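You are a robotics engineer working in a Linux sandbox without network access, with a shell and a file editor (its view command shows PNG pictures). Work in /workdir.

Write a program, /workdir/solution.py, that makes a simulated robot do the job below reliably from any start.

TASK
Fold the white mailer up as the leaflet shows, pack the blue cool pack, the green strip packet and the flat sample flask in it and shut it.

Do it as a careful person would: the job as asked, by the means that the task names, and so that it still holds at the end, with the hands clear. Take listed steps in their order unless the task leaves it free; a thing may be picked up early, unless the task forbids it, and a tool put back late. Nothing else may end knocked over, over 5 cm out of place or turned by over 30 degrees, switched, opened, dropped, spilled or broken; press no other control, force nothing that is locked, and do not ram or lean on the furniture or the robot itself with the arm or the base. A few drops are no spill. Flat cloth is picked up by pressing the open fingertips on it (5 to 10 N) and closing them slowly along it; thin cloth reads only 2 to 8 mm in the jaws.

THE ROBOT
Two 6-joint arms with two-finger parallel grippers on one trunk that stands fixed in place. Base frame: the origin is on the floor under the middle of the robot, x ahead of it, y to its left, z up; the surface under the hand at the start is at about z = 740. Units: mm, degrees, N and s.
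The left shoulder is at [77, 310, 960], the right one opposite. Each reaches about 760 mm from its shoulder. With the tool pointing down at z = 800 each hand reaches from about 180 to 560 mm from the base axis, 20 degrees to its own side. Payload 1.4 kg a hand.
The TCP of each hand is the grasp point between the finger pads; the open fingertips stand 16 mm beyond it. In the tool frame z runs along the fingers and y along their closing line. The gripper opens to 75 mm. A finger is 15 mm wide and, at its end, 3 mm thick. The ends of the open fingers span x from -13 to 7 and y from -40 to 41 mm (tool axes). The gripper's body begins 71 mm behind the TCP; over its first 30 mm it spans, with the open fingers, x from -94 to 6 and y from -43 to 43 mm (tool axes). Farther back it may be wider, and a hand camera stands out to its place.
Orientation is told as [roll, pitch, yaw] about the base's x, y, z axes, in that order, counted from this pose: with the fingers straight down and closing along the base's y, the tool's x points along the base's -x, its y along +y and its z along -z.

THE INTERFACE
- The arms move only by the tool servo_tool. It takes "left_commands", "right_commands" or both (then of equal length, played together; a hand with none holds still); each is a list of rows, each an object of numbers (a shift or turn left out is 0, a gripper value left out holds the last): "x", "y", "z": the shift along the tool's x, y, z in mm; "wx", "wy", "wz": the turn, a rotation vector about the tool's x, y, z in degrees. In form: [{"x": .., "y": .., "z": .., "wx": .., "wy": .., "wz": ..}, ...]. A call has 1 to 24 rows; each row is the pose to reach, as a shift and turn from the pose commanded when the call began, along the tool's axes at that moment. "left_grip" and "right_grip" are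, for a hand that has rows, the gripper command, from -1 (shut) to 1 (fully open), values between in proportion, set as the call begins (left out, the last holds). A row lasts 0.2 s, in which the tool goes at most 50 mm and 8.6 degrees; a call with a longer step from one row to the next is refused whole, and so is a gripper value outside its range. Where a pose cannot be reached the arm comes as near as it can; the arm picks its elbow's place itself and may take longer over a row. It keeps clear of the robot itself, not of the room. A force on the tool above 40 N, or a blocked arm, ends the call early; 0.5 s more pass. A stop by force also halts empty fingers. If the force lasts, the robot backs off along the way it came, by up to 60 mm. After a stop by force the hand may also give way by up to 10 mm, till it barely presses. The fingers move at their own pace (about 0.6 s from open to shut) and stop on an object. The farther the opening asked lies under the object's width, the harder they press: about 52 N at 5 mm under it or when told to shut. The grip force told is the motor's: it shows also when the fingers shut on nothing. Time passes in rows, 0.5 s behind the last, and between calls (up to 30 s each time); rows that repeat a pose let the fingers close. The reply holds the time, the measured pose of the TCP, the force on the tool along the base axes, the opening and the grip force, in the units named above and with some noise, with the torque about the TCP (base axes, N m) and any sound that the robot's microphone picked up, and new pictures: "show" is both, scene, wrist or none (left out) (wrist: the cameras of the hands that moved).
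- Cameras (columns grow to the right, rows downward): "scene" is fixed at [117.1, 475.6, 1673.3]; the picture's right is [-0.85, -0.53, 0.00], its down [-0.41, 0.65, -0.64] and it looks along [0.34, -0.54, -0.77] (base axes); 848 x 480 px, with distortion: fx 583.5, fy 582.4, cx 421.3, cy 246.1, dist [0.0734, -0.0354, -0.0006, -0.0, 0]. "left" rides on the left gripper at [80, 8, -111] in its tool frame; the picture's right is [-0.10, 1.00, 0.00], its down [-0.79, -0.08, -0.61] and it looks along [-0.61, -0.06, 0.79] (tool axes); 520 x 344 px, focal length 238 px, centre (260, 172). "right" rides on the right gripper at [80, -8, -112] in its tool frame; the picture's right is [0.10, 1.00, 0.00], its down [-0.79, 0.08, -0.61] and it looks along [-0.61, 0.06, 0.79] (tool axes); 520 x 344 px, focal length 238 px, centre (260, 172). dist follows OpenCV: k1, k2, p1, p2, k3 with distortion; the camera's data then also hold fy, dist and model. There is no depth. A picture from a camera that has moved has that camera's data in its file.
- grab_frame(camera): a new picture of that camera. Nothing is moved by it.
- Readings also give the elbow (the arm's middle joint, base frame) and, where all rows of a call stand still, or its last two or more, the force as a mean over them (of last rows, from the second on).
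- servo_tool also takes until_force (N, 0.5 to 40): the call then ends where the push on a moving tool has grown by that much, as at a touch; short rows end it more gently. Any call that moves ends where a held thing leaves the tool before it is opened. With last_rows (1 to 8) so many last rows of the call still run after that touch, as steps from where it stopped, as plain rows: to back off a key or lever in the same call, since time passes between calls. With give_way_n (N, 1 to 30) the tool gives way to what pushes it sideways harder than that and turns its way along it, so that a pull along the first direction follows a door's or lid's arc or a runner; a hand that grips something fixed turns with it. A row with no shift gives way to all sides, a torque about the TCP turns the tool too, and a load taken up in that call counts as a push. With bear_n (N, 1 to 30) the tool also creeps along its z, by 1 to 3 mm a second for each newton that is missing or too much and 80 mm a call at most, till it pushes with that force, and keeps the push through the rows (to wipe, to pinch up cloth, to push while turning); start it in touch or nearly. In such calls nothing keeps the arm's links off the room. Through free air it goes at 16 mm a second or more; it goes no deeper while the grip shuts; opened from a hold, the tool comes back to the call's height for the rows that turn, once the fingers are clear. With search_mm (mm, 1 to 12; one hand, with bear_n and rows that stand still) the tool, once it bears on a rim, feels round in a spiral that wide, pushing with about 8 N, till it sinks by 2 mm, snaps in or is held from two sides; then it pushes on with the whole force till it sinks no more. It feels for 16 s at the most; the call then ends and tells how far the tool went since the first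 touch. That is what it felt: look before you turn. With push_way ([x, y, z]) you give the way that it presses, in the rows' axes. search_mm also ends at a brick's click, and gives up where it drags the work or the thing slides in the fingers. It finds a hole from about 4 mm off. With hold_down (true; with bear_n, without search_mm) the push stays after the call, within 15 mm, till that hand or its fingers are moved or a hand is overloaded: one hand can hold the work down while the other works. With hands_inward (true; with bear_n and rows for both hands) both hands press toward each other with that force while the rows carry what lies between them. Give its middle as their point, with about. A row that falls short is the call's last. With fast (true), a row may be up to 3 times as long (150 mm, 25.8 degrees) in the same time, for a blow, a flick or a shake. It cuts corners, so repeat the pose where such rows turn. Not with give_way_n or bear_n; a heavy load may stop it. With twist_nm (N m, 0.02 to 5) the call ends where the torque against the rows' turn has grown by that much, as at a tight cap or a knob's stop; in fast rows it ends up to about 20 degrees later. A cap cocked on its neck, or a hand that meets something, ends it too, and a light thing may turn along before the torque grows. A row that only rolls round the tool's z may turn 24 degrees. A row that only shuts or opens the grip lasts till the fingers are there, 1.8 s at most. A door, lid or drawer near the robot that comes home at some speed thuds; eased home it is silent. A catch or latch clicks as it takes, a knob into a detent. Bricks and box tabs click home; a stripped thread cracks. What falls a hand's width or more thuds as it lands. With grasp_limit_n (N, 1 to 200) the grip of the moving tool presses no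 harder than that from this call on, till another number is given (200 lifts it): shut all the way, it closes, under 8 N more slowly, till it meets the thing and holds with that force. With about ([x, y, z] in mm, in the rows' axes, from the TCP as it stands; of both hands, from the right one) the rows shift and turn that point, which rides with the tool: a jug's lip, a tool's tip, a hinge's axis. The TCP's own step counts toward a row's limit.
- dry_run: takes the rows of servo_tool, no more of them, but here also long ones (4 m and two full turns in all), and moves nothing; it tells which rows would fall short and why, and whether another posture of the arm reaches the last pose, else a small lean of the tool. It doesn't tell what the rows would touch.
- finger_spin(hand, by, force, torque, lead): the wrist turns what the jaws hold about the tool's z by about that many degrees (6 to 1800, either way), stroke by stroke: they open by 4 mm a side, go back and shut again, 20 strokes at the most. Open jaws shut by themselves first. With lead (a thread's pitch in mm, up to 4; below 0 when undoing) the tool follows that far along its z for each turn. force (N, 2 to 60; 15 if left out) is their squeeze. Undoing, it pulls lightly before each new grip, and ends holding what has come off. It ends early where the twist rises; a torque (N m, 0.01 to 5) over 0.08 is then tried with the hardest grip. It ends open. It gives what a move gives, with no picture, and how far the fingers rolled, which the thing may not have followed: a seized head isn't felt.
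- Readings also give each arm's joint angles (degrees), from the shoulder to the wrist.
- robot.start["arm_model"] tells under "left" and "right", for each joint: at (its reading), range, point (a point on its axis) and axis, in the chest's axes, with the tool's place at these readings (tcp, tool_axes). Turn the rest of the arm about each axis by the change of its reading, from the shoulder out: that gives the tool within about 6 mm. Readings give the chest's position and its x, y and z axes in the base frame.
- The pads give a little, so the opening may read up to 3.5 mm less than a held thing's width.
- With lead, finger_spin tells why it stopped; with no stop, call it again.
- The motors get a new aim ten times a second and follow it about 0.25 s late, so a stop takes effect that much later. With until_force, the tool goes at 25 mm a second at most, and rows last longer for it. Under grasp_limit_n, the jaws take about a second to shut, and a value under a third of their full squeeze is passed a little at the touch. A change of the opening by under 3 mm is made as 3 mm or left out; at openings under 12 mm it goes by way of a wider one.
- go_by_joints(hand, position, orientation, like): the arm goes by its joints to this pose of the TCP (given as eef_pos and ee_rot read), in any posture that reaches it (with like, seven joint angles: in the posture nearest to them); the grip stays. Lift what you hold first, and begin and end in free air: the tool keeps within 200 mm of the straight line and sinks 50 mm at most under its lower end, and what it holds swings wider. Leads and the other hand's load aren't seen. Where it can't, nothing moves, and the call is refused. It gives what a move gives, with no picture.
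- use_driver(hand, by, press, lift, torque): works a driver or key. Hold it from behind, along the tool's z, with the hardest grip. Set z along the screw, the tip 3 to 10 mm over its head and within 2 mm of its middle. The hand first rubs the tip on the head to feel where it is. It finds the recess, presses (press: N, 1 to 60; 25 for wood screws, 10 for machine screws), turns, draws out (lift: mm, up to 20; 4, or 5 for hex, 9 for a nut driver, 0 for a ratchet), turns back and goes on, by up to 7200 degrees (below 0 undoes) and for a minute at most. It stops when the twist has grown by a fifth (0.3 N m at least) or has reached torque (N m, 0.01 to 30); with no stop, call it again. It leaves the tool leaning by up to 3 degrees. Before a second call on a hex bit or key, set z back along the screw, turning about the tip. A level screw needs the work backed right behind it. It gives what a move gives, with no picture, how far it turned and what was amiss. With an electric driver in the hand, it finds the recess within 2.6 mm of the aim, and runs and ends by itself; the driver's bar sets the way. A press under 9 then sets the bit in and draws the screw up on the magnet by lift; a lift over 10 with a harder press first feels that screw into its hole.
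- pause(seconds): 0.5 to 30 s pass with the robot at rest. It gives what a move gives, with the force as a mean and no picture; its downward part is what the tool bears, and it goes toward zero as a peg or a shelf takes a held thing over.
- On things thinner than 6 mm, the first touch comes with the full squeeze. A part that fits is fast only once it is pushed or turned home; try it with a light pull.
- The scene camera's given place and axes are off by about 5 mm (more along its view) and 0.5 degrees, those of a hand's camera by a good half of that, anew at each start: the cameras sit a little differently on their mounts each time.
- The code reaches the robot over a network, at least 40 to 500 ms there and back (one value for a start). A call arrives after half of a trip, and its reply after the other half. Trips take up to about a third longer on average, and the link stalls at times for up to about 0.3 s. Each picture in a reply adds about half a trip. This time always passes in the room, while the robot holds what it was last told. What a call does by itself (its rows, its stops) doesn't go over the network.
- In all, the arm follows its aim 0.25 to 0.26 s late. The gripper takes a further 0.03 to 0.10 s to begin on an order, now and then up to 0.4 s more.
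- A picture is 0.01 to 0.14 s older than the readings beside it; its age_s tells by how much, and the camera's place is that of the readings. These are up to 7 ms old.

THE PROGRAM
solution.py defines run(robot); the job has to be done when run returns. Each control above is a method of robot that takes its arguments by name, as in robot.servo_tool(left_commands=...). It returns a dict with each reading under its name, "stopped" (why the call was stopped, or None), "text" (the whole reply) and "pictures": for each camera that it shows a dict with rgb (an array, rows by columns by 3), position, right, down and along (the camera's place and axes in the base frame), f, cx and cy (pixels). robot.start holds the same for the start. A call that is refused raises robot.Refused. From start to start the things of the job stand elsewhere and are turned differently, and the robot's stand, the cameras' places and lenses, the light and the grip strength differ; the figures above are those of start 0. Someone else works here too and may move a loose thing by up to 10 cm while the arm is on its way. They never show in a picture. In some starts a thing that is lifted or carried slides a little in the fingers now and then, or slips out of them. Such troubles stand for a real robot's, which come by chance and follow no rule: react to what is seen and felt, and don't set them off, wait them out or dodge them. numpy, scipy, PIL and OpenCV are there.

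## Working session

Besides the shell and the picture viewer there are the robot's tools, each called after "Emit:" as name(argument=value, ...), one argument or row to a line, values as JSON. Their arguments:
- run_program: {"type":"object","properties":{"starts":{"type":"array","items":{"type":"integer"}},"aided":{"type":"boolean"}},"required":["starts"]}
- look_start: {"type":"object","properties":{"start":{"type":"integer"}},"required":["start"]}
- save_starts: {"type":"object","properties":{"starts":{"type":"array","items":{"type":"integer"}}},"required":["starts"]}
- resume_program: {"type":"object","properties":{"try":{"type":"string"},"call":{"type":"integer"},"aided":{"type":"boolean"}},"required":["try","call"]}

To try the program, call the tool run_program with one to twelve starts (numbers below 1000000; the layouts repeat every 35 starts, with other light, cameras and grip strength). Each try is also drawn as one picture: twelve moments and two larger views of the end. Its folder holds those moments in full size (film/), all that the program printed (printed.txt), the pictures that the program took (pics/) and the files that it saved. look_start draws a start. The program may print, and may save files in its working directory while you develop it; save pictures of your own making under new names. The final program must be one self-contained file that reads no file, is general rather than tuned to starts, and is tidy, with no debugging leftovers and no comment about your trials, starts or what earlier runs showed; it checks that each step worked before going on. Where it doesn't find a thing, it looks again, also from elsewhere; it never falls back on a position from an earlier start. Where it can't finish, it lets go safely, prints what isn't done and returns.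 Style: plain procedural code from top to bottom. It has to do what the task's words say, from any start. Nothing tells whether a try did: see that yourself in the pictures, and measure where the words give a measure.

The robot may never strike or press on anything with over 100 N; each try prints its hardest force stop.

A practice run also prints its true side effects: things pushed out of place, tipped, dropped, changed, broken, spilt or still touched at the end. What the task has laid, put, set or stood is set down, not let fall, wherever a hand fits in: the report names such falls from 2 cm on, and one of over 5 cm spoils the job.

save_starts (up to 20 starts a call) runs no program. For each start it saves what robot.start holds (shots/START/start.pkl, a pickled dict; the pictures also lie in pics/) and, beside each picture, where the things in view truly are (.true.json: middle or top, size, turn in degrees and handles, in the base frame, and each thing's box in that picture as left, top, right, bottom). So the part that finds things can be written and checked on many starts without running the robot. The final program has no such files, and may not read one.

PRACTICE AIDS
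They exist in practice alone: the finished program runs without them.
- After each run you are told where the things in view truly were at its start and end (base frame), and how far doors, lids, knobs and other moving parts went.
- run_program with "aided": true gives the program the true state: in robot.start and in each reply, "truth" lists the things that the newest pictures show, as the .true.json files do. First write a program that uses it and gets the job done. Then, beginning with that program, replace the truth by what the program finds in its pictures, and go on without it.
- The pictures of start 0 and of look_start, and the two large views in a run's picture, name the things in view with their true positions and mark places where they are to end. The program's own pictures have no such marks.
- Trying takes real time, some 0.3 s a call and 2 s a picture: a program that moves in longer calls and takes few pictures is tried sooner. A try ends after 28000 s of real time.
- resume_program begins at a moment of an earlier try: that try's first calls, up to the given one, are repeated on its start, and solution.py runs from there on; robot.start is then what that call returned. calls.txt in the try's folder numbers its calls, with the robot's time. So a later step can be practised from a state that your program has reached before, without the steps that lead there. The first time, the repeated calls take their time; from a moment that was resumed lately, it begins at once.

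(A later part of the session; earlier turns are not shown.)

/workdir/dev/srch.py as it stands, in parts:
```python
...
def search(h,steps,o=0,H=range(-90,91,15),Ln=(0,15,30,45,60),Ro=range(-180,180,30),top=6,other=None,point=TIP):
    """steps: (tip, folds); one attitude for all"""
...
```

View /workdir/dev/z.png

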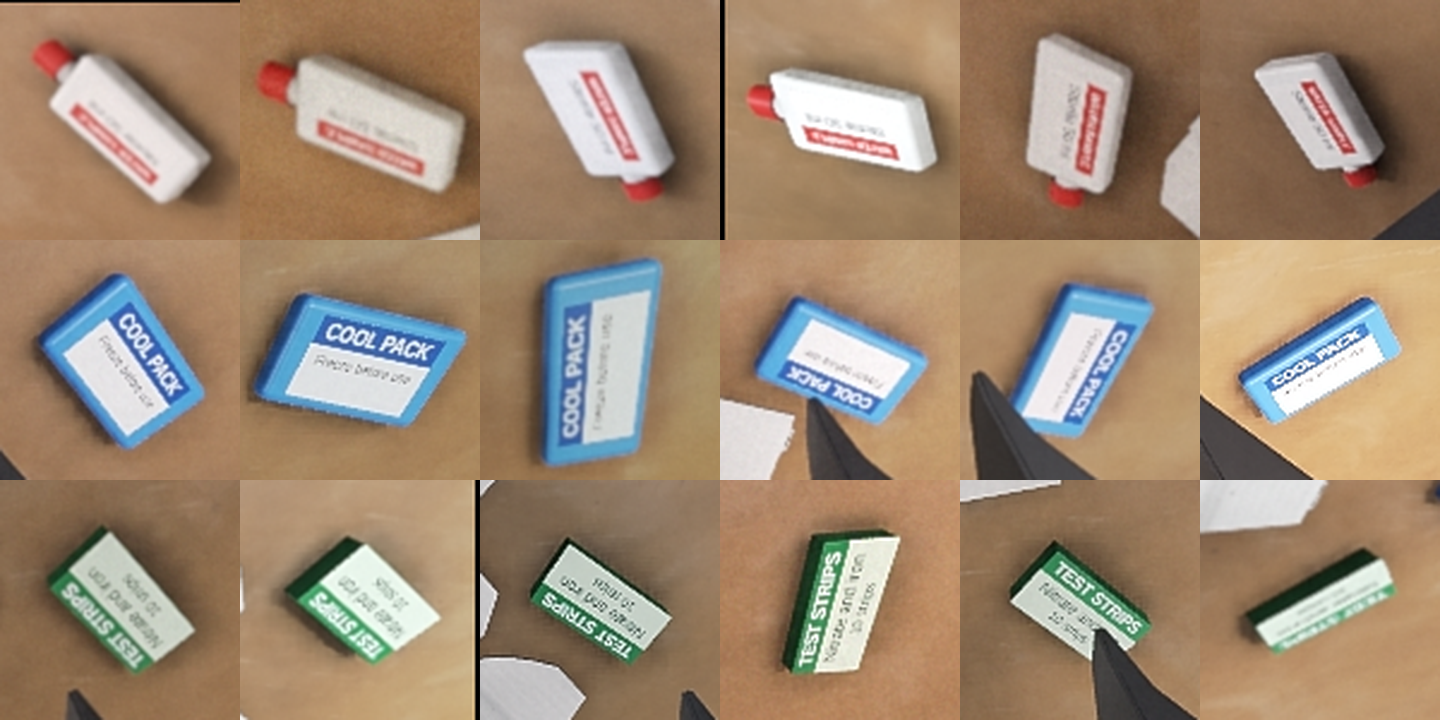

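```bash
cd /workdir/runs && grep -h -o "STOP .*" */log.txt | sed 's/row [0-9]*/row N/; s/[0-9][0-9.]* N/X N/' | sort | uniq -c | sort -rn | head; grep -rh "reach\|commanded pose" */printed.txt */log.txt */calls.txt 2>/dev/null | cut -c1-420 | sed 's/[0-9][0-9.]*/N/g' | sort | uniq -c | sort -rn | head -8; python - <<'E'
import pickle,glob,re
seen=set()
for f in glob.glob('/workdir/runs/*/st/*.pkl'):
    try: d=pickle.load(open(f,'rb'))
    except Exception: continue
    try: t=d[0]['heard']
    except Exception: continue
    for l in t.split('\n'):
        if re.search('reach|stopped|short|heard|near',l):
            k=re.sub(r'[\d.]+','N',l)
            if k not in seen: seen.add(k); print(l[:400])
E
```

```text
      7 STOP stopped in row N (right hand): the force on the tool passed its limit at X N (t
      4 STOP stopped in row N (right hand): the held thing left the tool; the commanded pose 
      3 STOP stopped in row N (left hand): the held thing left the tool; the commanded pose i
      1 STOP stopped in row N (right hand): the force on the tool passed its limit at X N (
      1 STOP stopped in row N (left hand): the arm was blocked; the commanded pose is now the
      4 [N Ns] L aim[-N  N   N] tip[-N  N    N] F[-N N  N] wN | box N N -N  left hand out of reach, approached as far as the arm can: row N (row N: the arm would meet
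      2 [N Ns] R aim[N  N N] tip[N  N N] f[ N  N -N] wN | box N N -N F=N B=N lfe=N lbe=N lO=N lT=N lI=N rfe=N rbe=N rO=N rT=N rI=N STOP stopped in row N (right hand): the held thing left the tool; the commanded pose 
      1 [N Ns] left hand would fall short: row N, N (row N: the arm would meet the robot's body; short by N mm and N degrees; no clear posture reaches the last pose from here)
      1 [N Ns] R aim[ N -N  N] tip[ N -N  N] F[ N -N  N] wN | box N -N -N tiltN F=N right hand out of reach, approached as far as the arm can: row N (row N: joint N at its en
      1 [N Ns] R aim[ N  -N N] tip[ N   N N] f[ N -N -N] wN | box N -N -N F=N B=N Lid=N Tk=N lfe=N lbe=N lO=N lT=N lI=N lW=N rfe=N rbe=N rO=N rT=N rI=N rW=N STOP stopped in row N (right hand): the held thing left the tool; the commanded pose 
      1 [N Ns] L aim[-N -N N] tip[-N -N  N] f[-N -N -N] wN | box N -N -N F=N B=N Lid=N Tk=N lfe=N lbe=N lO=N lT=N lI=N lW=N rfe=N rbe=N rO=N rT=N rI=N rW=N STOP stopped in row N (right hand): the held thing left the tool; the commanded pose 
      1 [N Ns] L aim[-N  N   N] tip[-N  N   N] F[-N -N  N] wN R aim[-N   N  N] tip[-N -N  N] F[ N -N  N] wN | box N N -N  left hand out of reach, approached as far as the arm can: row N (row N: the arm can't take
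      1 [N Ns] L aim[-N  N   N] tip[-N  N    N] F[-N N  N] wN R aim[-N   N   N] tip[-N  -N   N] F[ N -N N] wN | box N N -N  left hand out of reach, approached as far as the arm can: row N (row N: the arm would meet
stopped in row 2 (left hand): the held thing left the tool; the commanded pose is now the measured onet: 257.3
stopped in row 2 (right hand): the force on the tool passed its limit at 40 N (the readings are from after the stop); the commanded pose is now the measured onet: 38.9
heard: click, clickt: 266.4
stopped in row 1 (right hand): the held thing left the tool; the commanded pose is now the measured onet: 298.6
stopped in row 2 (left hand): the held thing left the tool; the commanded pose is now the measured one
stopped in row 4 (right hand): the force on the tool passed its limit at 40 N (the readings are from after the stop); the commanded pose is now the measured one
stopped in row 2 (left hand): the arm was blocked; the commanded pose is now the measured onet: 270.8
left hand out of reach, approached as far as the arm can: row 1 (row 1: the arm would meet the other arm; short by 5.0 mm and 0.0 degrees)
right hand out of reach, approached as far as the arm can: row 1 (row 1: joint 4 at its end (1 is at the shoulder); short by 21.0 mm and 5.0 degrees)
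heard: click, click
stopped in row 2 (left hand): the arm was blocked; the commanded pose is now the measured one
left hand out of reach, approached as far as the arm can: row 4 (row 4: the arm would meet the robot's body; short by 6.0 mm and 0.0 degrees)
left hand out of reach, approached as far as the arm can: row 4 (row 4: the arm can't take that pose from this posture; short by 12.0 mm and 3.0 degrees)
```

```bash
cd /workdir/dev && ls -la && wc -l *.py && cat main.py
```

```text
total 2284
drwxr-xr-x 3 agent agent    4096 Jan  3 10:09 .
drwxr-xr-x 7 agent agent    4096 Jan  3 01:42 ..
drwxr-xr-x 2 agent agent    4096 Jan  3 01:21 __pycache__
-rw-r--r-- 1 agent agent     558 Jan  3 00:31 blank.py
-rw-r--r-- 1 agent agent     265 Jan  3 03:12 build.py
-rw-r--r-- 1 agent agent    2678 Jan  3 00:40 calib.py
-rw-r--r-- 1 agent agent    1079 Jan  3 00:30 cam.py
-rw-r--r-- 1 agent agent    5570 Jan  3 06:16 common.py
-rw-r--r-- 1 agent agent     757 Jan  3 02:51 d1.py
-rw-r--r-- 1 agent agent     786 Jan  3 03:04 d2.py
-rw-r--r-- 1 agent agent     768 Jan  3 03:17 d3.py
-rw-r--r-- 1 agent agent    2488 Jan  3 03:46 dry.py
-rw-r--r-- 1 agent agent    3577 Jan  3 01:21 ex.py
-rw-r--r-- 1 agent agent    2092 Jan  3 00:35 fit.py
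-rw-r--r-- 1 agent agent     918 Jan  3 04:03 g1.py
-rw-r--r-- 1 agent agent     573 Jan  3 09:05 g10.py
-rw-r--r-- 1 agent agent     999 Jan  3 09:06 g11.py
-rw-r--r-- 1 agent agent     504 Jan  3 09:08 g12.py
-rw-r--r-- 1 agent agent    1206 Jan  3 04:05 g2.py
-rw-r--r-- 1 agent agent     706 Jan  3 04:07 g3.py
-rw-r--r-- 1 agent agent     780 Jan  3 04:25 g4.py
-rw-r--r-- 1 agent agent     444 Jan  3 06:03 g5.py
-rw-r--r-- 1 agent agent    1837 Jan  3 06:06 g6.py
-rw-r--r-- 1 agent agent    1138 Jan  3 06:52 g7.py
-rw-r--r-- 1 agent agent     644 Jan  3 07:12 g8.py
-rw-r--r-- 1 agent agent    1202 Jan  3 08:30 g9.py
-rw-r--r-- 1 agent agent    5691 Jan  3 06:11 geo.py
-rw-r--r-- 1 agent agent    4302 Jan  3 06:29 harness.py
-rw-r--r-- 1 agent agent     721 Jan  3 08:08 lg.py
-rw-r--r-- 1 agent agent    4003 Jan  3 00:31 lib.py
-rw-r--r-- 1 agent agent   27961 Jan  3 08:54 main.py
-rw-r--r-- 1 agent agent    1213 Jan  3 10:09 maps.py
-rw-r--r-- 1 agent agent     448 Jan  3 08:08 mo.py
-rw-r--r-- 1 agent agent     742 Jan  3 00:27 mont.py
-rw-r--r-- 1 agent agent    2001 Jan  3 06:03 srch.py
-rw-r--r-- 1 agent agent     794 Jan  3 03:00 t1.py
-rw-r--r-- 1 agent agent     311 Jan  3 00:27 tr.py
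-rw-r--r-- 1 agent agent    3361 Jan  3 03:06 x1.py
-rw-r--r-- 1 agent agent    5948 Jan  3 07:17 x10.py
-rw-r--r-- 1 agent agent    4205 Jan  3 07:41 x11.py
-rw-r--r-- 1 agent agent    5282 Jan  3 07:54 x12.py
-rw-r--r-- 1 agent agent    5154 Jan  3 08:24 x13.py
-rw-r--r-- 1 agent agent    5007 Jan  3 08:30 x14.py
-rw-r--r-- 1 agent agent    5652 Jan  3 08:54 x15.py
-rw-r--r-- 1 agent agent    5148 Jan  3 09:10 x16.py
-rw-r--r-- 1 agent agent    5016 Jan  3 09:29 x17.py
-rw-r--r-- 1 agent agent    5650 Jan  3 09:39 x18.py
-rw-r--r-- 1 agent agent    5124 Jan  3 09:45 x19.py
-rw-r--r-- 1 agent agent    2281 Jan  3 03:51 x2.py
-rw-r--r-- 1 agent agent    5274 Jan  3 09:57 x20.py
-rw-r--r-- 1 agent agent    5797 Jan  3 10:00 x21.py
-rw-r--r-- 1 agent agent    4894 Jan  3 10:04 x22.py
-rw-r--r-- 1 agent agent    2114 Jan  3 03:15 x3.py
-rw-r--r-- 1 agent agent    5345 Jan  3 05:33 x4.py
-rw-r--r-- 1 agent agent    3176 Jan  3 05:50 x5.py
-rw-r--r-- 1 agent agent    4960 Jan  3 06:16 x6.py
-rw-r--r-- 1 agent agent    6623 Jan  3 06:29 x7.py
-rw-r--r-- 1 agent agent    1228 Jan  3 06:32 x8.py
-rw-r--r-- 1 agent agent    5958 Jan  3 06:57 x9.py
-rw-r--r-- 1 agent agent  965630 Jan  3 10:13 z.png
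-rw-r--r-- 1 agent agent 1020699 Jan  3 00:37 z2.png
     3 blank.py
     5 build.py
    43 calib.py
    18 cam.py
   113 common.py
    14 d1.py
    14 d2.py
    12 d3.py
    45 dry.py
    61 ex.py
    37 fit.py
    17 g1.py
    13 g10.py
    26 g11.py
    11 g12.py
    23 g2.py
    12 g3.py
    13 g4.py
    11 g5.py
    25 g6.py
    19 g7.py
    14 g8.py
    24 g9.py
    93 geo.py
   119 harness.py
    12 lg.py
    78 lib.py
   658 main.py
    18 maps.py
     7 mo.py
    15 mont.py
    33 srch.py
    11 t1.py
     8 tr.py
    66 x1.py
   140 x10.py
   105 x11.py
   138 x12.py
   122 x13.py
   119 x14.py
   134 x15.py
   126 x16.py
   120 x17.py
   141 x18.py
   129 x19.py
    39 x2.py
   132 x20.py
   146 x21.py
   125 x22.py
    42 x3.py
    97 x4.py
    54 x5.py
   111 x6.py
   146 x7.py
    29 x8.py
   135 x9.py
  4021 total
"""Fold the white mailer, pack the cool pack, the strip packet and the flask in it, and shut it."""
import re
from collections import namedtuple
from types import SimpleNamespace

import cv2
import numpy as np
from scipy.spatial.transform import Rotation

TABLE = 740.0
LEFT, RIGHT = -1, 1
NAME = {LEFT: "left", RIGHT: "right"}
S = SimpleNamespace()


class Failed(Exception):
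    pass


# ---------------------------------------------------------------- geometry

def vec(*v):
    return np.array(v, float)


def unit(v):
    v = np.array(v, float)
    return v / np.linalg.norm(v)


def sin(a):
    return np.sin(np.radians(a))


def cos(a):
    return np.cos(np.radians(a))


def atan(y, x):
    return np.degrees(np.arctan2(y, x))


def wrap(a):
    return (a + 180) % 360 - 180


def turn(v):
    """Rotation matrix of a rotation vector in degrees."""
    return cv2.Rodrigues(np.radians(np.array(v, float)))[0]


def turn_of(R):
    return np.degrees(Rotation.from_matrix(R).as_rotvec())


def rx(a):
    return turn((a, 0, 0))


def ry(a):
    return turn((0, a, 0))


def rz(a):
    return turn((0, 0, a))


def attitude(along, camera):
    """Tool axes with the fingers pointing along one direction and the camera's side facing another."""
    z = unit(along)
    x = unit(vec(*camera) - z * (z @ vec(*camera)))
    return np.c_[x, np.cross(z, x), z]


def leaning(heading, lean, roll=0):
    """Fingers that point down and by `lean` toward `heading`; with no roll the camera trails."""
    return rz(heading) @ ry(-lean) @ rz(roll) @ DOWN


DOWN = np.diag([-1.0, 1.0, -1.0])

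# ---------------------------------------------------------------- the arms

LOW = vec(-148, -88, 2, -88, 2, -118)
HIGH = vec(173, 118, 175, 88, 178, 118)
STIFFNESS = vec(60, 68, 60, 12, 11.3, 9)  # N m per radian
FRICTION = vec(.3, .5, .5, .4, .4, .3)  # degrees by which a joint trails its command
FLANGE = np.array([[0, 0, 1.0], [0, 1, 0], [-1, 0, 0]])
TIP = vec(0, 0, 16)
HAND_CORNERS = np.array([(x, y * s, z) for s in (1, -1) for x, y, z in (
    (104, 22, -104), (104, 22, -138), (70, 22, -104), (8, 43, -60), (8, 43, -101), (-94, 43, -50), (-94, 43, -101),
    (-44, 32, -190), (-12, 0, -190))], float)


def shoulder(hand):
    return vec(60, -300 * hand, 960)


def chain(hand, q):
    """The tool's place and axes, and a point and the axis of each joint."""
    R = rz(hand * q[0])
    p0 = shoulder(hand)
    p1 = p0 + R @ vec(20, 0, 0)
    axes = [vec(0, 0, hand)] + [R[:, 1]] * 3
    R = R @ ry(q[1])
    p2 = p1 + R @ vec(0, 0, 264)
    R = R @ ry(q[2] - 90)
    p3 = p2 + R @ vec(245, 0, 60)
    R = R @ ry(q[3])
    p4 = p3 + R @ vec(74, 0, 0)
    axes.append(-hand * R[:, 2])
    R = R @ rz(-hand * (q[4] - 90))
    axes.append(hand * R[:, 0])
    R = R @ rx(hand * q[5])
    return p4 + R @ vec(166.3, 0, -44), R @ FLANGE, np.array([p0, p1, p2, p3, p4, p4]), np.array(axes)


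def joints(hand, p, R):
    """Joint angles for a tool pose, and how many degrees they keep from their limits."""
    w = p - R @ vec(44, 0, 166.3) - shoulder(hand)
    azimuth = atan(w[1], w[0])
    M = rz(-azimuth) @ R @ FLANGE.T
    swing = np.degrees(np.arcsin(np.clip(M[1, 0], -1, 1)))
    pitch = wrap(atan(-M[2, 0], M[0, 0]) - 90) + 90
    N = (ry(pitch) @ rz(swing)).T @ M
    u, v = np.hypot(w[0], w[1]) - 20 - 74 * cos(pitch), w[2] + 74 * sin(pitch)
    span, upper, fore = np.hypot(u, v), 264, np.hypot(245, 60)
    bend = np.degrees(np.arccos(np.clip((span ** 2 - upper ** 2 - fore ** 2) / (2 * upper * fore), -1, 1)))
    lift = atan(u, v) - atan(fore * sin(bend), upper + fore * cos(bend))
    elbow = bend + atan(60, 245)
    q = vec(hand * azimuth, lift, elbow, pitch - lift - elbow + 90, 90 - hand * swing, hand * atan(N[2, 1], N[1, 1]))
    return q, min((q - LOW).min(), (HIGH - q).min(), (upper + fore - span) / 2)


def read_pose(hand):
    R = Rotation.from_euler("xyz", S.reply[NAME[hand] + "_ee_rot"], degrees=True).as_matrix() @ DOWN
    return vec(*S.reply[NAME[hand] + "_eef_pos"]), R


def read_joints(hand):
    return joints(hand, *read_pose(hand))[0]


def joint_error(hand):
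    """True minus read joint angles: the joints' offsets and the first joint's play."""
    return S.offset[hand] + vec(S.play[hand] * S.slack[hand], 0, 0, 0, 0, 0)


def true_pose(hand):
    return chain(hand, read_joints(hand) + joint_error(hand))[:2]


def width(hand):
    return S.reply[NAME[hand] + "_width"]


# A waypoint: where a point of the tool is to be, the tool's axes, the force that it is to exert,
# that point in tool axes, and the longest step of a row on the way there.
Way = namedtuple("Way", "at R force point step")


def way(at, R, force=(0, 0, 0), point=TIP, step=45):
    return Way(vec(*at), R, vec(*force), vec(*point), step)


def box_way(at, R, force=(0, 0, 0), point=TIP, step=45):
    """The same, given in the mailer's frame."""
    M = rz(S.box[2])
    return way(from_box(at), M @ R, M @ vec(*force), point, step)


def from_box(at):
    return vec(S.box[0], S.box[1], TABLE) + rz(S.box[2]) @ vec(*at)


def to_box(at):
    return rz(-S.box[2]) @ (at - vec(S.box[0], S.box[1], TABLE))


def point_now(hand, point=TIP):
    p, R = true_pose(hand)
    return p + R @ vec(*point)


def way_joints(hand, w):
    """Joint angles for a waypoint, and how well they keep from their limits and the hand from the trunk."""
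    p = w.at - w.R @ w.point
    q, margin = joints(hand, p, w.R)
    corners = HAND_CORNERS @ w.R.T + p
    from_trunk = np.maximum(corners[:, 0] - 160, np.abs(corners[:, 2] - 821) - 41).min()
    return q, min(margin, from_trunk / 3)


def between(a, b, n):
    start = a.at + a.R @ (b.point - a.point)
    spin = turn_of(a.R.T @ b.R)
    return [Way(start + (b.at - start) * t, a.R @ turn(spin * t), a.force + (b.force - a.force) * t, b.point, b.step)
            for t in np.arange(1, n + 1) / n]


def rows_between(a, b):
    far = np.linalg.norm(b.at - a.at - a.R @ (b.point - a.point)) + 3 * np.linalg.norm(b.force - a.force)
    spin = np.linalg.norm(turn_of(a.R.T @ b.R))
    return between(a, b, max(1, int(np.ceil(max(far / b.step, spin / (15 if b.step >= 30 else 8)) - .01))))


def command_for(hand, w):
    """The pose to command so that the soft, rubbing, miscalibrated arm gets to a waypoint with its force."""
    q = way_joints(hand, w)[0]
    points, axes = chain(hand, q)[2:]
    give = np.degrees(np.cross(axes, (w.at - points) / 1000) @ w.force / STIFFNESS)
    S.drift[hand] = np.clip(S.drift[hand] + (q - S.last_joints[hand]) / .4, -1, 1)
    S.last_joints[hand] = q
    S.slack[hand] = np.clip(-S.drift[hand][0] - give[0] / .15, -1, 1)
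    q = q + give + FRICTION * S.drift[hand] - joint_error(hand)
    if w.force.any():
        q[2] = max(q[2], 20)
    return chain(hand, np.clip(q, np.maximum(LOW + 1, (-200, -200, 18, -200, -200, -200)), HIGH - 1))[:2]


def servo(paths, grips, options):
    """Plays up to 24 commanded poses for each hand."""
    call = dict(options)
    for hand, path in paths.items():
        p0, R0 = S.command[hand]
        rows = []
        for p, R in path:
            if np.linalg.norm(p - S.command[hand][0]) > 48 or np.linalg.norm(turn_of(S.command[hand][1].T @ R)) > 8.4:
                call["fast"] = True
            rows.append(dict(zip(("x", "y", "z", "wx", "wy", "wz"), map(float, (*R0.T @ (p - p0), *turn_of(R0.T @ R))))))
            S.command[hand] = p, R
        call[NAME[hand] + "_commands"] = rows
        if hand in grips:
            call[NAME[hand] + "_grip"] = float(np.clip(grips[hand] / 37.5 - 1, -1, 1))
    S.reply = S.robot.servo_tool(**call)
    S.heard += S.reply["text"]
    return S.reply["stopped"] or ("out of reach" if "out of reach" in S.reply["text"] else "")


def move(ways, grips=None, dwell=0, loaded=False, **options):
    """Takes each hand through its waypoints, all hands together; grips are openings in mm.
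    Card that gives way in the jaws stops the robot as a lost load does: unless loaded, the move then goes on."""
    grips, paths = grips or {}, {}
    for hand, hand_ways in ways.items():
        paths[hand] = [S.command[hand]]
        for w in hand_ways:
            paths[hand] += [command_for(hand, row) for row in rows_between(S.aim[hand], w)]
            S.aim[hand] = w
    for hand in grips:
        paths.setdefault(hand, [S.command[hand]])
    count = max(2, max(len(path) for path in paths.values()) + dwell)
    first, stops = 1, 0
    while first < count:
        rows = range(first, min(first + 24, count))
        stop = servo({hand: [path[min(k, len(path) - 1)] for k in rows] for hand, path in paths.items()}, grips, options)
        if not stop:
            first += 24
        elif "left the tool" in stop and not loaded and stops < 4:
            stops += 1
            first = max(0, first + int(re.search(r"row (\d+)", stop + " row 1").group(1)) - 2)
            for hand in NAME:
                paths.setdefault(hand, [S.command[hand]])
                S.command[hand] = read_pose(hand)
        else:
            for hand in NAME:
                take_pose_as_aim(hand)
            return False
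    return True


def take_pose_as_aim(hand):
    S.command[hand] = read_pose(hand)
    S.last_joints[hand] = read_joints(hand) + joint_error(hand)
    S.aim[hand] = way(point_now(hand), true_pose(hand)[1])


def begin(robot):
    S.robot, S.reply, S.heard = robot, robot.start, ""
    S.offset = {hand: np.zeros(6) for hand in NAME}
    S.drift = {hand: np.zeros(6) for hand in NAME}
    S.play = {hand: .3 for hand in NAME}
    S.slack = {hand: 0.0 for hand in NAME}
    S.command, S.aim, S.last_joints = {}, {}, {}
    S.folds = {name: 0.0 for name in PANELS if name != "base"}
    S.tone = {hand: unit((15, 11, 7)) for hand in NAME}
    S.mount = {hand: told_mount(hand, robot.start["pictures"][NAME[hand]]) for hand in NAME}
    S.box = vec(420, 0, 0)
    S.doubt = np.diag(vec(300, 300, 180, *[1, 1, 1.5, 2.5, 2.5, 2.5, .3] * 2) ** 2)
    for hand in NAME:
        take_pose_as_aim(hand)


# ---------------------------------------------------------------- the mailer
# Its frame: the origin under the middle of the base, x to its right, y toward the lid.

CARD = 2.6
Panel = namedtuple("Panel", "parent hinge axis outline")


def mirrored(half):
    return np.array(half + [(-x, y) for x, y in half[::-1] if x], float)


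PANELS = {
    "base": Panel(None, (0, 0), (1, 0), mirrored([(98.2, 54), (98.2, -54)])),
    "front": Panel("base", (0, -54), (-1, 0), mirrored([(96, -54), (96, -117), (10, -117), (7, -110), (0, -107)])),
    "back": Panel("base", (0, 54), (1, 0), mirrored([(96, 117), (96, 54)])),
    "lid": Panel("back", (0, 117), (1, 0), mirrored([(88.4, 221.5), (88.4, 117)])),
    "flap": Panel("lid", (0, 221.5), (1, 0),
                  mirrored([(62, 277.5), (70, 276), (77, 271.5), (81.5, 265), (83, 257), (83, 221.5)])),
}
for side in NAME:
    ear = np.array([(95, 114.5), (120, 113), (144, 99), (144, 60), (141, 57), (95, 57)])
    for name, parent, x, outline in (
< truncated lines 435-479 >
... slack opening f centre rgb contrast table")
FINGER_EDGE = np.array([(6, .1, 16), (6, 1.8, 16), (6.8, 5.6, -11.6), (6.8, 22.8, -51.5)])


def shot_of(hand, picture):
    rgb = cv2.GaussianBlur(picture["rgb"].astype(np.float32), (0, 0), .7)
    r, g, b = rgb.transpose(2, 0, 1)
    brown = (r > 1.45 * b) & (r > 1.12 * g) & (r < 1.75 * g) & (g > 1.1 * b) & (r > 45)
    if brown.sum() > 3000:
        S.tone[hand] = unit(np.median(rgb[brown], 0))
    contrast = np.linalg.norm(np.cross(rgb, S.tone[hand]), axis=2).astype(np.float32)
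    table = (contrast < .13 * np.linalg.norm(rgb, axis=2)) & (r > 35)
    return Shot(hand, read_joints(hand), S.slack[hand], width(hand), picture["f"], vec(picture["cx"], picture["cy"]),
                rgb, contrast, table)


def snap(hand):
    return shot_of(hand, S.robot.grab_frame(camera=NAME[hand])["pictures"][NAME[hand]])


def told_mount(hand, picture):
    p, R = read_pose(hand)
    u, _, v = np.linalg.svd(np.c_[picture["right"], picture["down"], picture["along"]])
    return R.T @ (picture["position"] - p), R.T @ u @ v


def shot_chain(shot):
    play = vec(S.play[shot.hand] * shot.slack, 0, 0, 0, 0, 0)
    return chain(shot.hand, shot.joints + S.offset[shot.hand] + play)


def camera_of(shot):
    p, R = shot_chain(shot)[:2]
    place, axes = S.mount[shot.hand]
    return p + R @ place, R @ axes


def project(shot, camera, points):
    seen = (points - camera[0]) @ camera[1]
    return shot.centre + shot.f * seen[..., :2] / np.maximum(seen[..., 2:], 5)


def sample(image, uv):
    return cv2.remap(image, uv[..., 0].astype(np.float32), uv[..., 1].astype(np.float32), cv2.INTER_LINEAR)


def robust_step(J, misses, scale, information, so_far):
    """A Gauss-Newton step that discounts outliers, and the information that the measurements add."""
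    step = np.zeros(J.shape[1])
    for _ in range(6):
        weights = 1 / (1 + ((misses - J @ step) / scale) ** 2) ** 2
        gained = J.T @ (J * weights[:, None])
        step = np.linalg.solve(gained + information, J.T @ (weights * misses) - information @ so_far)
    return step, gained


def find_mount(shot):
    """Corrects the camera's place on the hand from the outline of the open fingers against the white card."""
    grey = shot.rgb.mean(2)
    place, axes = S.mount[shot.hand]
    edge = FINGER_EDGE + (0, shot.opening / 2, 0)
    stretches = [(a * (1, s, 1), b * (1, s, 1), s, n)
                 for s in (1, -1) for a, b, n in zip(edge, edge[1:], (6, 12, 16))]
    points = np.array([a + (b - a) * (k + 2) / (n + 3) for a, b, s, n in stretches for k in range(n)])
    along = np.array([unit(b - a) * s for a, b, s, n in stretches for k in range(n)])
    tips = np.array([(6, s * (shot.opening / 2 + .9), 16) for s in (1, -1)])
    found = []
    for u, v in project(shot, (place, axes), tips).astype(int):
        patch = grey[v - 14:v + 22, u - 14:u + 15]
        labels = cv2.connectedComponents((patch < np.percentile(patch, (10, 90)).mean()).astype(np.uint8))[1]
        if np.percentile(patch[0], 20) < 2 * np.percentile(patch, 5) or not labels[-1].any():
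            return None
        rows, columns = np.nonzero(labels == np.bincount(labels[-1][labels[-1] > 0]).argmax())
        found.append((u - 14 + columns[rows <= rows.min() + 1].mean(), v - 14.5 + rows.min()))

    def slopes(at, shift):
        return np.stack([project(shot, (place + shift + e * .01, axes), at) - project(shot, (place + shift, axes), at)
                         for e in np.eye(3)], -1) / .01

    shift = np.zeros(3)
    for _ in range(3):
        misses = (found - project(shot, (place + shift, axes), tips)).ravel()
        shift += robust_step(slopes(tips, shift).reshape(4, 3), misses, 100, np.eye(3) * .02, shift)[0]
    coarse = shift.copy()
    for reach in (5, 3, 2):
        uv = project(shot, (place + shift, axes), points)
        normal = normals(project(shot, (place + shift, axes), points + along * .1) - uv)
        offsets = np.arange(-reach - .5, reach + .51, .25)
        values = sample(grey, uv[:, None] + normal[:, None] * offsets[:, None])
        rise = np.maximum(values[:, 4:] - values[:, :-4], 0)
        peak = np.maximum(rise - .6 * rise.max(1, keepdims=True), 0) + 1e-9
        clear = rise.max(1) > 8
        J = np.einsum("nij,ni->nj", slopes(points, shift), normal)
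        shift += robust_step(J[clear], (peak @ offsets[2:-2] / peak.sum(1))[clear], 1, np.eye(3) * .05, shift - coarse)[0]
    return shift + (1, 0, -2.5) if np.linalg.norm(shift) < 12 else None


def normals(directions):
    return np.c_[directions[:, 1], -directions[:, 0]] / (np.linalg.norm(directions, axis=1)[:, None] + 1e-9)


def find_edges(shot, uv, normal, reach):
    """How far along each outward normal a thing gives way to the table, and whether it does."""
    offsets = np.arange(-reach - 3, reach + 3.01, .5)
    lines = uv[:, None] + normal[:, None] * offsets[:, None]
    contrast, table = sample(shot.contrast, lines), sample(shot.table.astype(np.float32), lines)
    drop = (contrast[:, 5:-7] - contrast[:, 7:-5]) * (contrast[:, 1:-11] > 30) * (table[:, 12:] > .5)
    n, k = np.arange(len(uv)), np.argmax(drop * np.exp(-.5 * (offsets[6:-6] / reach) ** 2), 1)
    k = np.clip(k, 1, drop.shape[1] - 2)
    before, at, after = drop[n, k - 1], drop[n, k], drop[n, k + 1]
    fine = np.clip((before - after) / (2 * (before - 2 * at + after) - 1e-6), -1, 1)
    return offsets[6:-6][k] + fine / 2, at > 7


def placed_panels(box, folds, eye):
    """Each panel's axes, and the place of its origin on the face that is turned to the eye."""
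    M, placed = rz(box[2]), {}
    for name, (R, p) in panel_frames(folds).items():
        R, p = M @ R, M @ p + (box[0], box[1], TABLE)
        placed[name] = R, p + R[:, 2] * CARD * (R[:, 2] @ (eye - p) > 0)
    return placed


def silhouette(polygons, shape):
    mask = np.zeros(shape, np.uint8)
    for polygon in polygons:
        cv2.fillPoly(mask, [np.round(np.clip(polygon, -4000, 4000) * 8).astype(np.int32)], 1, shift=3)
    return mask


def outlines(placed):
    return [PANELS[name].outline @ R[:, :2].T + p for name, (R, p) in placed.items()]


def mailer_rim(shot, camera, folds):
    """The points of the mailer's silhouette in a picture: place, pixel, outward normal and panel."""
    placed = placed_panels(S.box, folds, camera[0])
    names = [name for name in placed for _ in RIMS[name]]
    points = np.concatenate([RIMS[name][:, :2] @ R[:, :2].T + p for name, (R, p) in placed.items()])
    along = np.concatenate([RIMS[name][:, 2:] @ R[:, :2].T for name, (R, p) in placed.items()])
    uv = project(shot, camera, points)
    normal = normals(project(shot, camera, points + along) - uv)
    covered = silhouette([project(shot, camera, o) for o in outlines(placed)], shot.table.shape).astype(np.float32)
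    ahead, behind = (sample(covered, uv[:, None] + normal[:, None] * vec(2, 3.5, 5)[:, None] * s) for s in (1, -1))
    normal[ahead[:, 0] > behind[:, 0]] *= -1
    keep = (np.minimum(ahead.max(1), behind.max(1)) < .3) & (np.abs(ahead[:, 0] - behind[:, 0]) > .6)
    keep &= (np.abs(uv - shot.centre) < shot.centre - 3).all(1) & ((points - camera[0]) @ camera[1][:, 2] > 40)
    return points[keep], uv[keep], normal[keep], [name for name, kept in zip(names, keep) if kept]


def state_of(hand):
    """Where a hand's six joint offsets and its play lie in the estimated state, after the mailer's x, y and yaw."""
    return np.arange(7) + (3 if hand == LEFT else 10)


def fit_mailer(shot, loose=None, reaches=(10, 7, 5, 3, 2), guess=None):
    """Fits the mailer's outline to a picture: a Kalman update of its pose, of the arm's errors and of
    the loose folds (name: doubt in degrees). A guess is the pose at which the mailer seems to lie.
    Returns how many points of the outline were found."""
    hand, loose = shot.hand, loose or {}
    information = np.diag(1 / vec(*np.ones(17), 1.2, 1.2, 1.2, .4, .4, .4, *loose.values()) ** 2)
    information[:17, :17] = np.linalg.inv(S.doubt)
    so_far, found, targets = np.zeros(len(information)), 0, None
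    if guess is not None:
        flat = np.c_[np.concatenate([rim[::4, :2] for rim in RIMS.values()]), np.zeros(sum(len(rim[::4]) for rim in RIMS.values()))]
        targets = project(shot, camera_of(shot), flat @ rz(guess[2]).T + (guess[0], guess[1], TABLE))
        near = (np.abs(targets - shot.centre) < shot.centre).all(1)
        flat, targets = flat[near], targets[near]
    for reach in (0, 0, 0) * (guess is not None) + tuple(reaches):
        p, R, pivots, axes = shot_chain(shot)
        tip, (eye, lens) = p + R @ TIP, camera_of(shot)
        camera = tip + turn(so_far[20:23]) @ (eye - tip) + so_far[17:20], turn(so_far[20:23]) @ lens
        if reach:
            points, uv, normal, names = mailer_rim(shot, camera, S.folds)
            if len(points) < 10:
                return 0
            misses, clear = find_edges(shot, uv, normal, reach)
        else:
            points = np.tile(flat @ rz(S.box[2]).T + from_box((0, 0, 0)), (2, 1))
            normal, names = np.repeat(np.eye(2), len(flat), 0), ["base"] * len(points)
            misses = ((np.tile(targets, (2, 1)) - project(shot, camera, points)) * normal).sum(1)
            clear = np.ones(len(points), bool)
        here = project(shot, camera, points)
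        slope = np.stack([((project(shot, camera, points + e * .1) - here) * normal).sum(1) / .1 for e in np.eye(3)], 1)

        def swing(axis, pivot):
            return np.radians(np.cross(points - pivot, slope) @ axis)

        J = np.zeros((len(points), len(so_far)))
        J[:, :3] = np.c_[slope[:, :2], swing(vec(0, 0, 1), from_box((0, 0, 0)))]
        J[:, state_of(hand)] = -np.c_[np.transpose([swing(*joint) for joint in zip(axes, pivots)]),
                                      swing(axes[0], pivots[0]) * shot.slack]
        J[:, 17:23] = -np.c_[slope, np.transpose([swing(e, tip) for e in np.eye(3)])]
        placed = placed_panels(S.box, S.folds, eye)
        for k, name in enumerate(loose):
            R, p = placed[name]
            rides = [name in lineage(n) for n in names]
            J[:, 23 + k] = swing(R[:, :2] @ PANELS[name].axis, p + R[:, :2] @ PANELS[name].hinge) * rides
        step, gained = robust_step(J[clear], misses[clear], max(reach / 3, .8) if reach else 1000, information, so_far)
        found = int((clear & (np.abs(misses - J @ step) < 1.2)).sum())
        so_far += step
        S.box = S.box + step[:3]
        for h in NAME:
            S.offset[h], S.play[h] = S.offset[h] + step[state_of(h)[:6]], S.play[h] + step[state_of(h)[6]]
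        for k, name in enumerate(loose):
            S.folds[name] += step[23 + k]
    S.doubt = np.linalg.inv(information + gained)[:17, :17]
    S.wobble = so_far[17:23]
    return found


def doubt_mailer(shift, yaw):
    """Notes that the mailer may have moved."""
    S.doubt[:3, :3] += np.diag(vec(shift, shift, yaw) ** 2)


def from_above(shot, image, middle, half, cell, height=0.0):
    """A picture redrawn as a square map of the table: rows along x, columns along y."""
    steps = np.arange(-half, half + 1) * cell
    grid = np.stack(np.broadcast_arrays(middle[0] + steps[:, None], middle[1] + steps, TABLE + height), -1)
    return sample(image.astype(np.float32), project(shot, camera_of(shot), grid))


def search_mailer(shot, middle, reach, yaws, cell=4.0):
    """The pose near `middle` at which the mailer's silhouette best matches the gap in the table's colour."""
    eye, half, spare = camera_of(shot)[0], int(320 / cell), int(reach / cell)
    table = from_above(shot, shot.table, middle, half + spare, cell)
    best = -1, None
    for yaw in yaws:
        shadows = [(eye + (o - eye) * (eye[2] - TABLE) / np.maximum(eye[2] - o[:, 2:], 20))[:, :2]
                   for o in outlines(placed_panels((middle[0], middle[1], yaw), S.folds, eye))]
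        shape = silhouette([(o - middle[:2])[:, ::-1] / cell + half for o in shadows], (2 * half + 1,) * 2)
        blurred = cv2.GaussianBlur(shape.astype(np.float32), (0, 0), 12 / cell)
        pattern = np.where(shape, -.1 - 2 * (1 - blurred), 2 * blurred).astype(np.float32)
        _, score, _, (column, row) = cv2.minMaxLoc(cv2.matchTemplate(table, pattern, cv2.TM_CCORR))
        if score > best[0]:
            best = score, vec(middle[0] + (row - spare) * cell, middle[1] + (column - spare) * cell, yaw)
    return best[0] * cell ** 2 / 10, best[1]


# ---------------------------------------------------------------- looking about

def home(hand):
    return way((290, -290 * hand, TABLE + 190), DOWN)


def reachable(hand, ways, margin=3):
    return all(way_joints(hand, w)[1] > margin for w in ways)


def view_way(hand, target, R, distance, slant=18):
    """Puts the hand's camera at a distance from a target, which it sees at a slant from the fingers' direction."""
    return way(target - R @ vec(-sin(slant), 0, cos(slant)) * distance, R, point=S.mount[hand][0])


def heading_from_shoulder(hand, at):
    return atan(at[1] - shoulder(hand)[1], at[0] - shoulder(hand)[0])


def look(hand, loose=None, search=0):
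    """Refits the mailer to a new picture, after a search that many mm round its expected place if asked."""
    shot = snap(hand)
    guess = search_mailer(shot, S.box, search, S.box[2] + np.arange(-1, 1.01, 3 / search ** .6) * search / 4)[1] if search else None
    return fit_mailer(shot, loose, guess=guess)


def find_blank():
    shots = [shot_of(hand, S.robot.start["pictures"][NAME[hand]]) for hand in NAME]
    score, pose, shot = max(((*search_mailer(shot, vec(420, 0), 240, np.arange(-180, 180, 6)), shot) for shot in shots),
                            key=lambda found: found[0])
    S.box = pose
    return fit_mailer(shot) > 70


def calibrate(hand):
    """Views the flat blank from several postures, which tells the arm's errors and the camera's place."""
    middle = from_box((0, 10, 0))
    heading = heading_from_shoulder(hand, middle)
    shifts = []
    for lean, roll, distance, slant in ((5, 0, 300, 18), (15, -70, 280, 18), (35, 0, 260, 18), (15, 70, 280, 18),
                                        (5, 0, 205, 38), (10, 30 * hand, 205, 38)):
        views = [view_way(hand, middle, leaning(heading, lean + more, roll), distance, slant) for more in range(0, 40, 5)]
        views = [w for w in views if reachable(hand, [w]) and (w.at + w.R @ (TIP - w.point))[2] > TABLE + 35]
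        if not views:
            continue
        move({hand: [views[0]._replace(step=70)]}, {hand: 75}, dwell=1)
        shot = snap(hand)
        shifts += [shift for shift in [find_mount(shot)] if shift is not None]
        yield shot
    if shifts:
        S.mount[hand] = S.mount[hand][0] + np.median(shifts, 0), S.mount[hand][1]


def survey():
    if not find_blank():
        raise Failed("the mailer was not found")
    for hand in NAME:
        move({-hand: [home(-hand)]})
        for shot in list(calibrate(hand)):
            fit_mailer(shot, guess=search_mailer(shot, S.box, 40, S.box[2] + np.arange(-9, 10, 3))[1])
```

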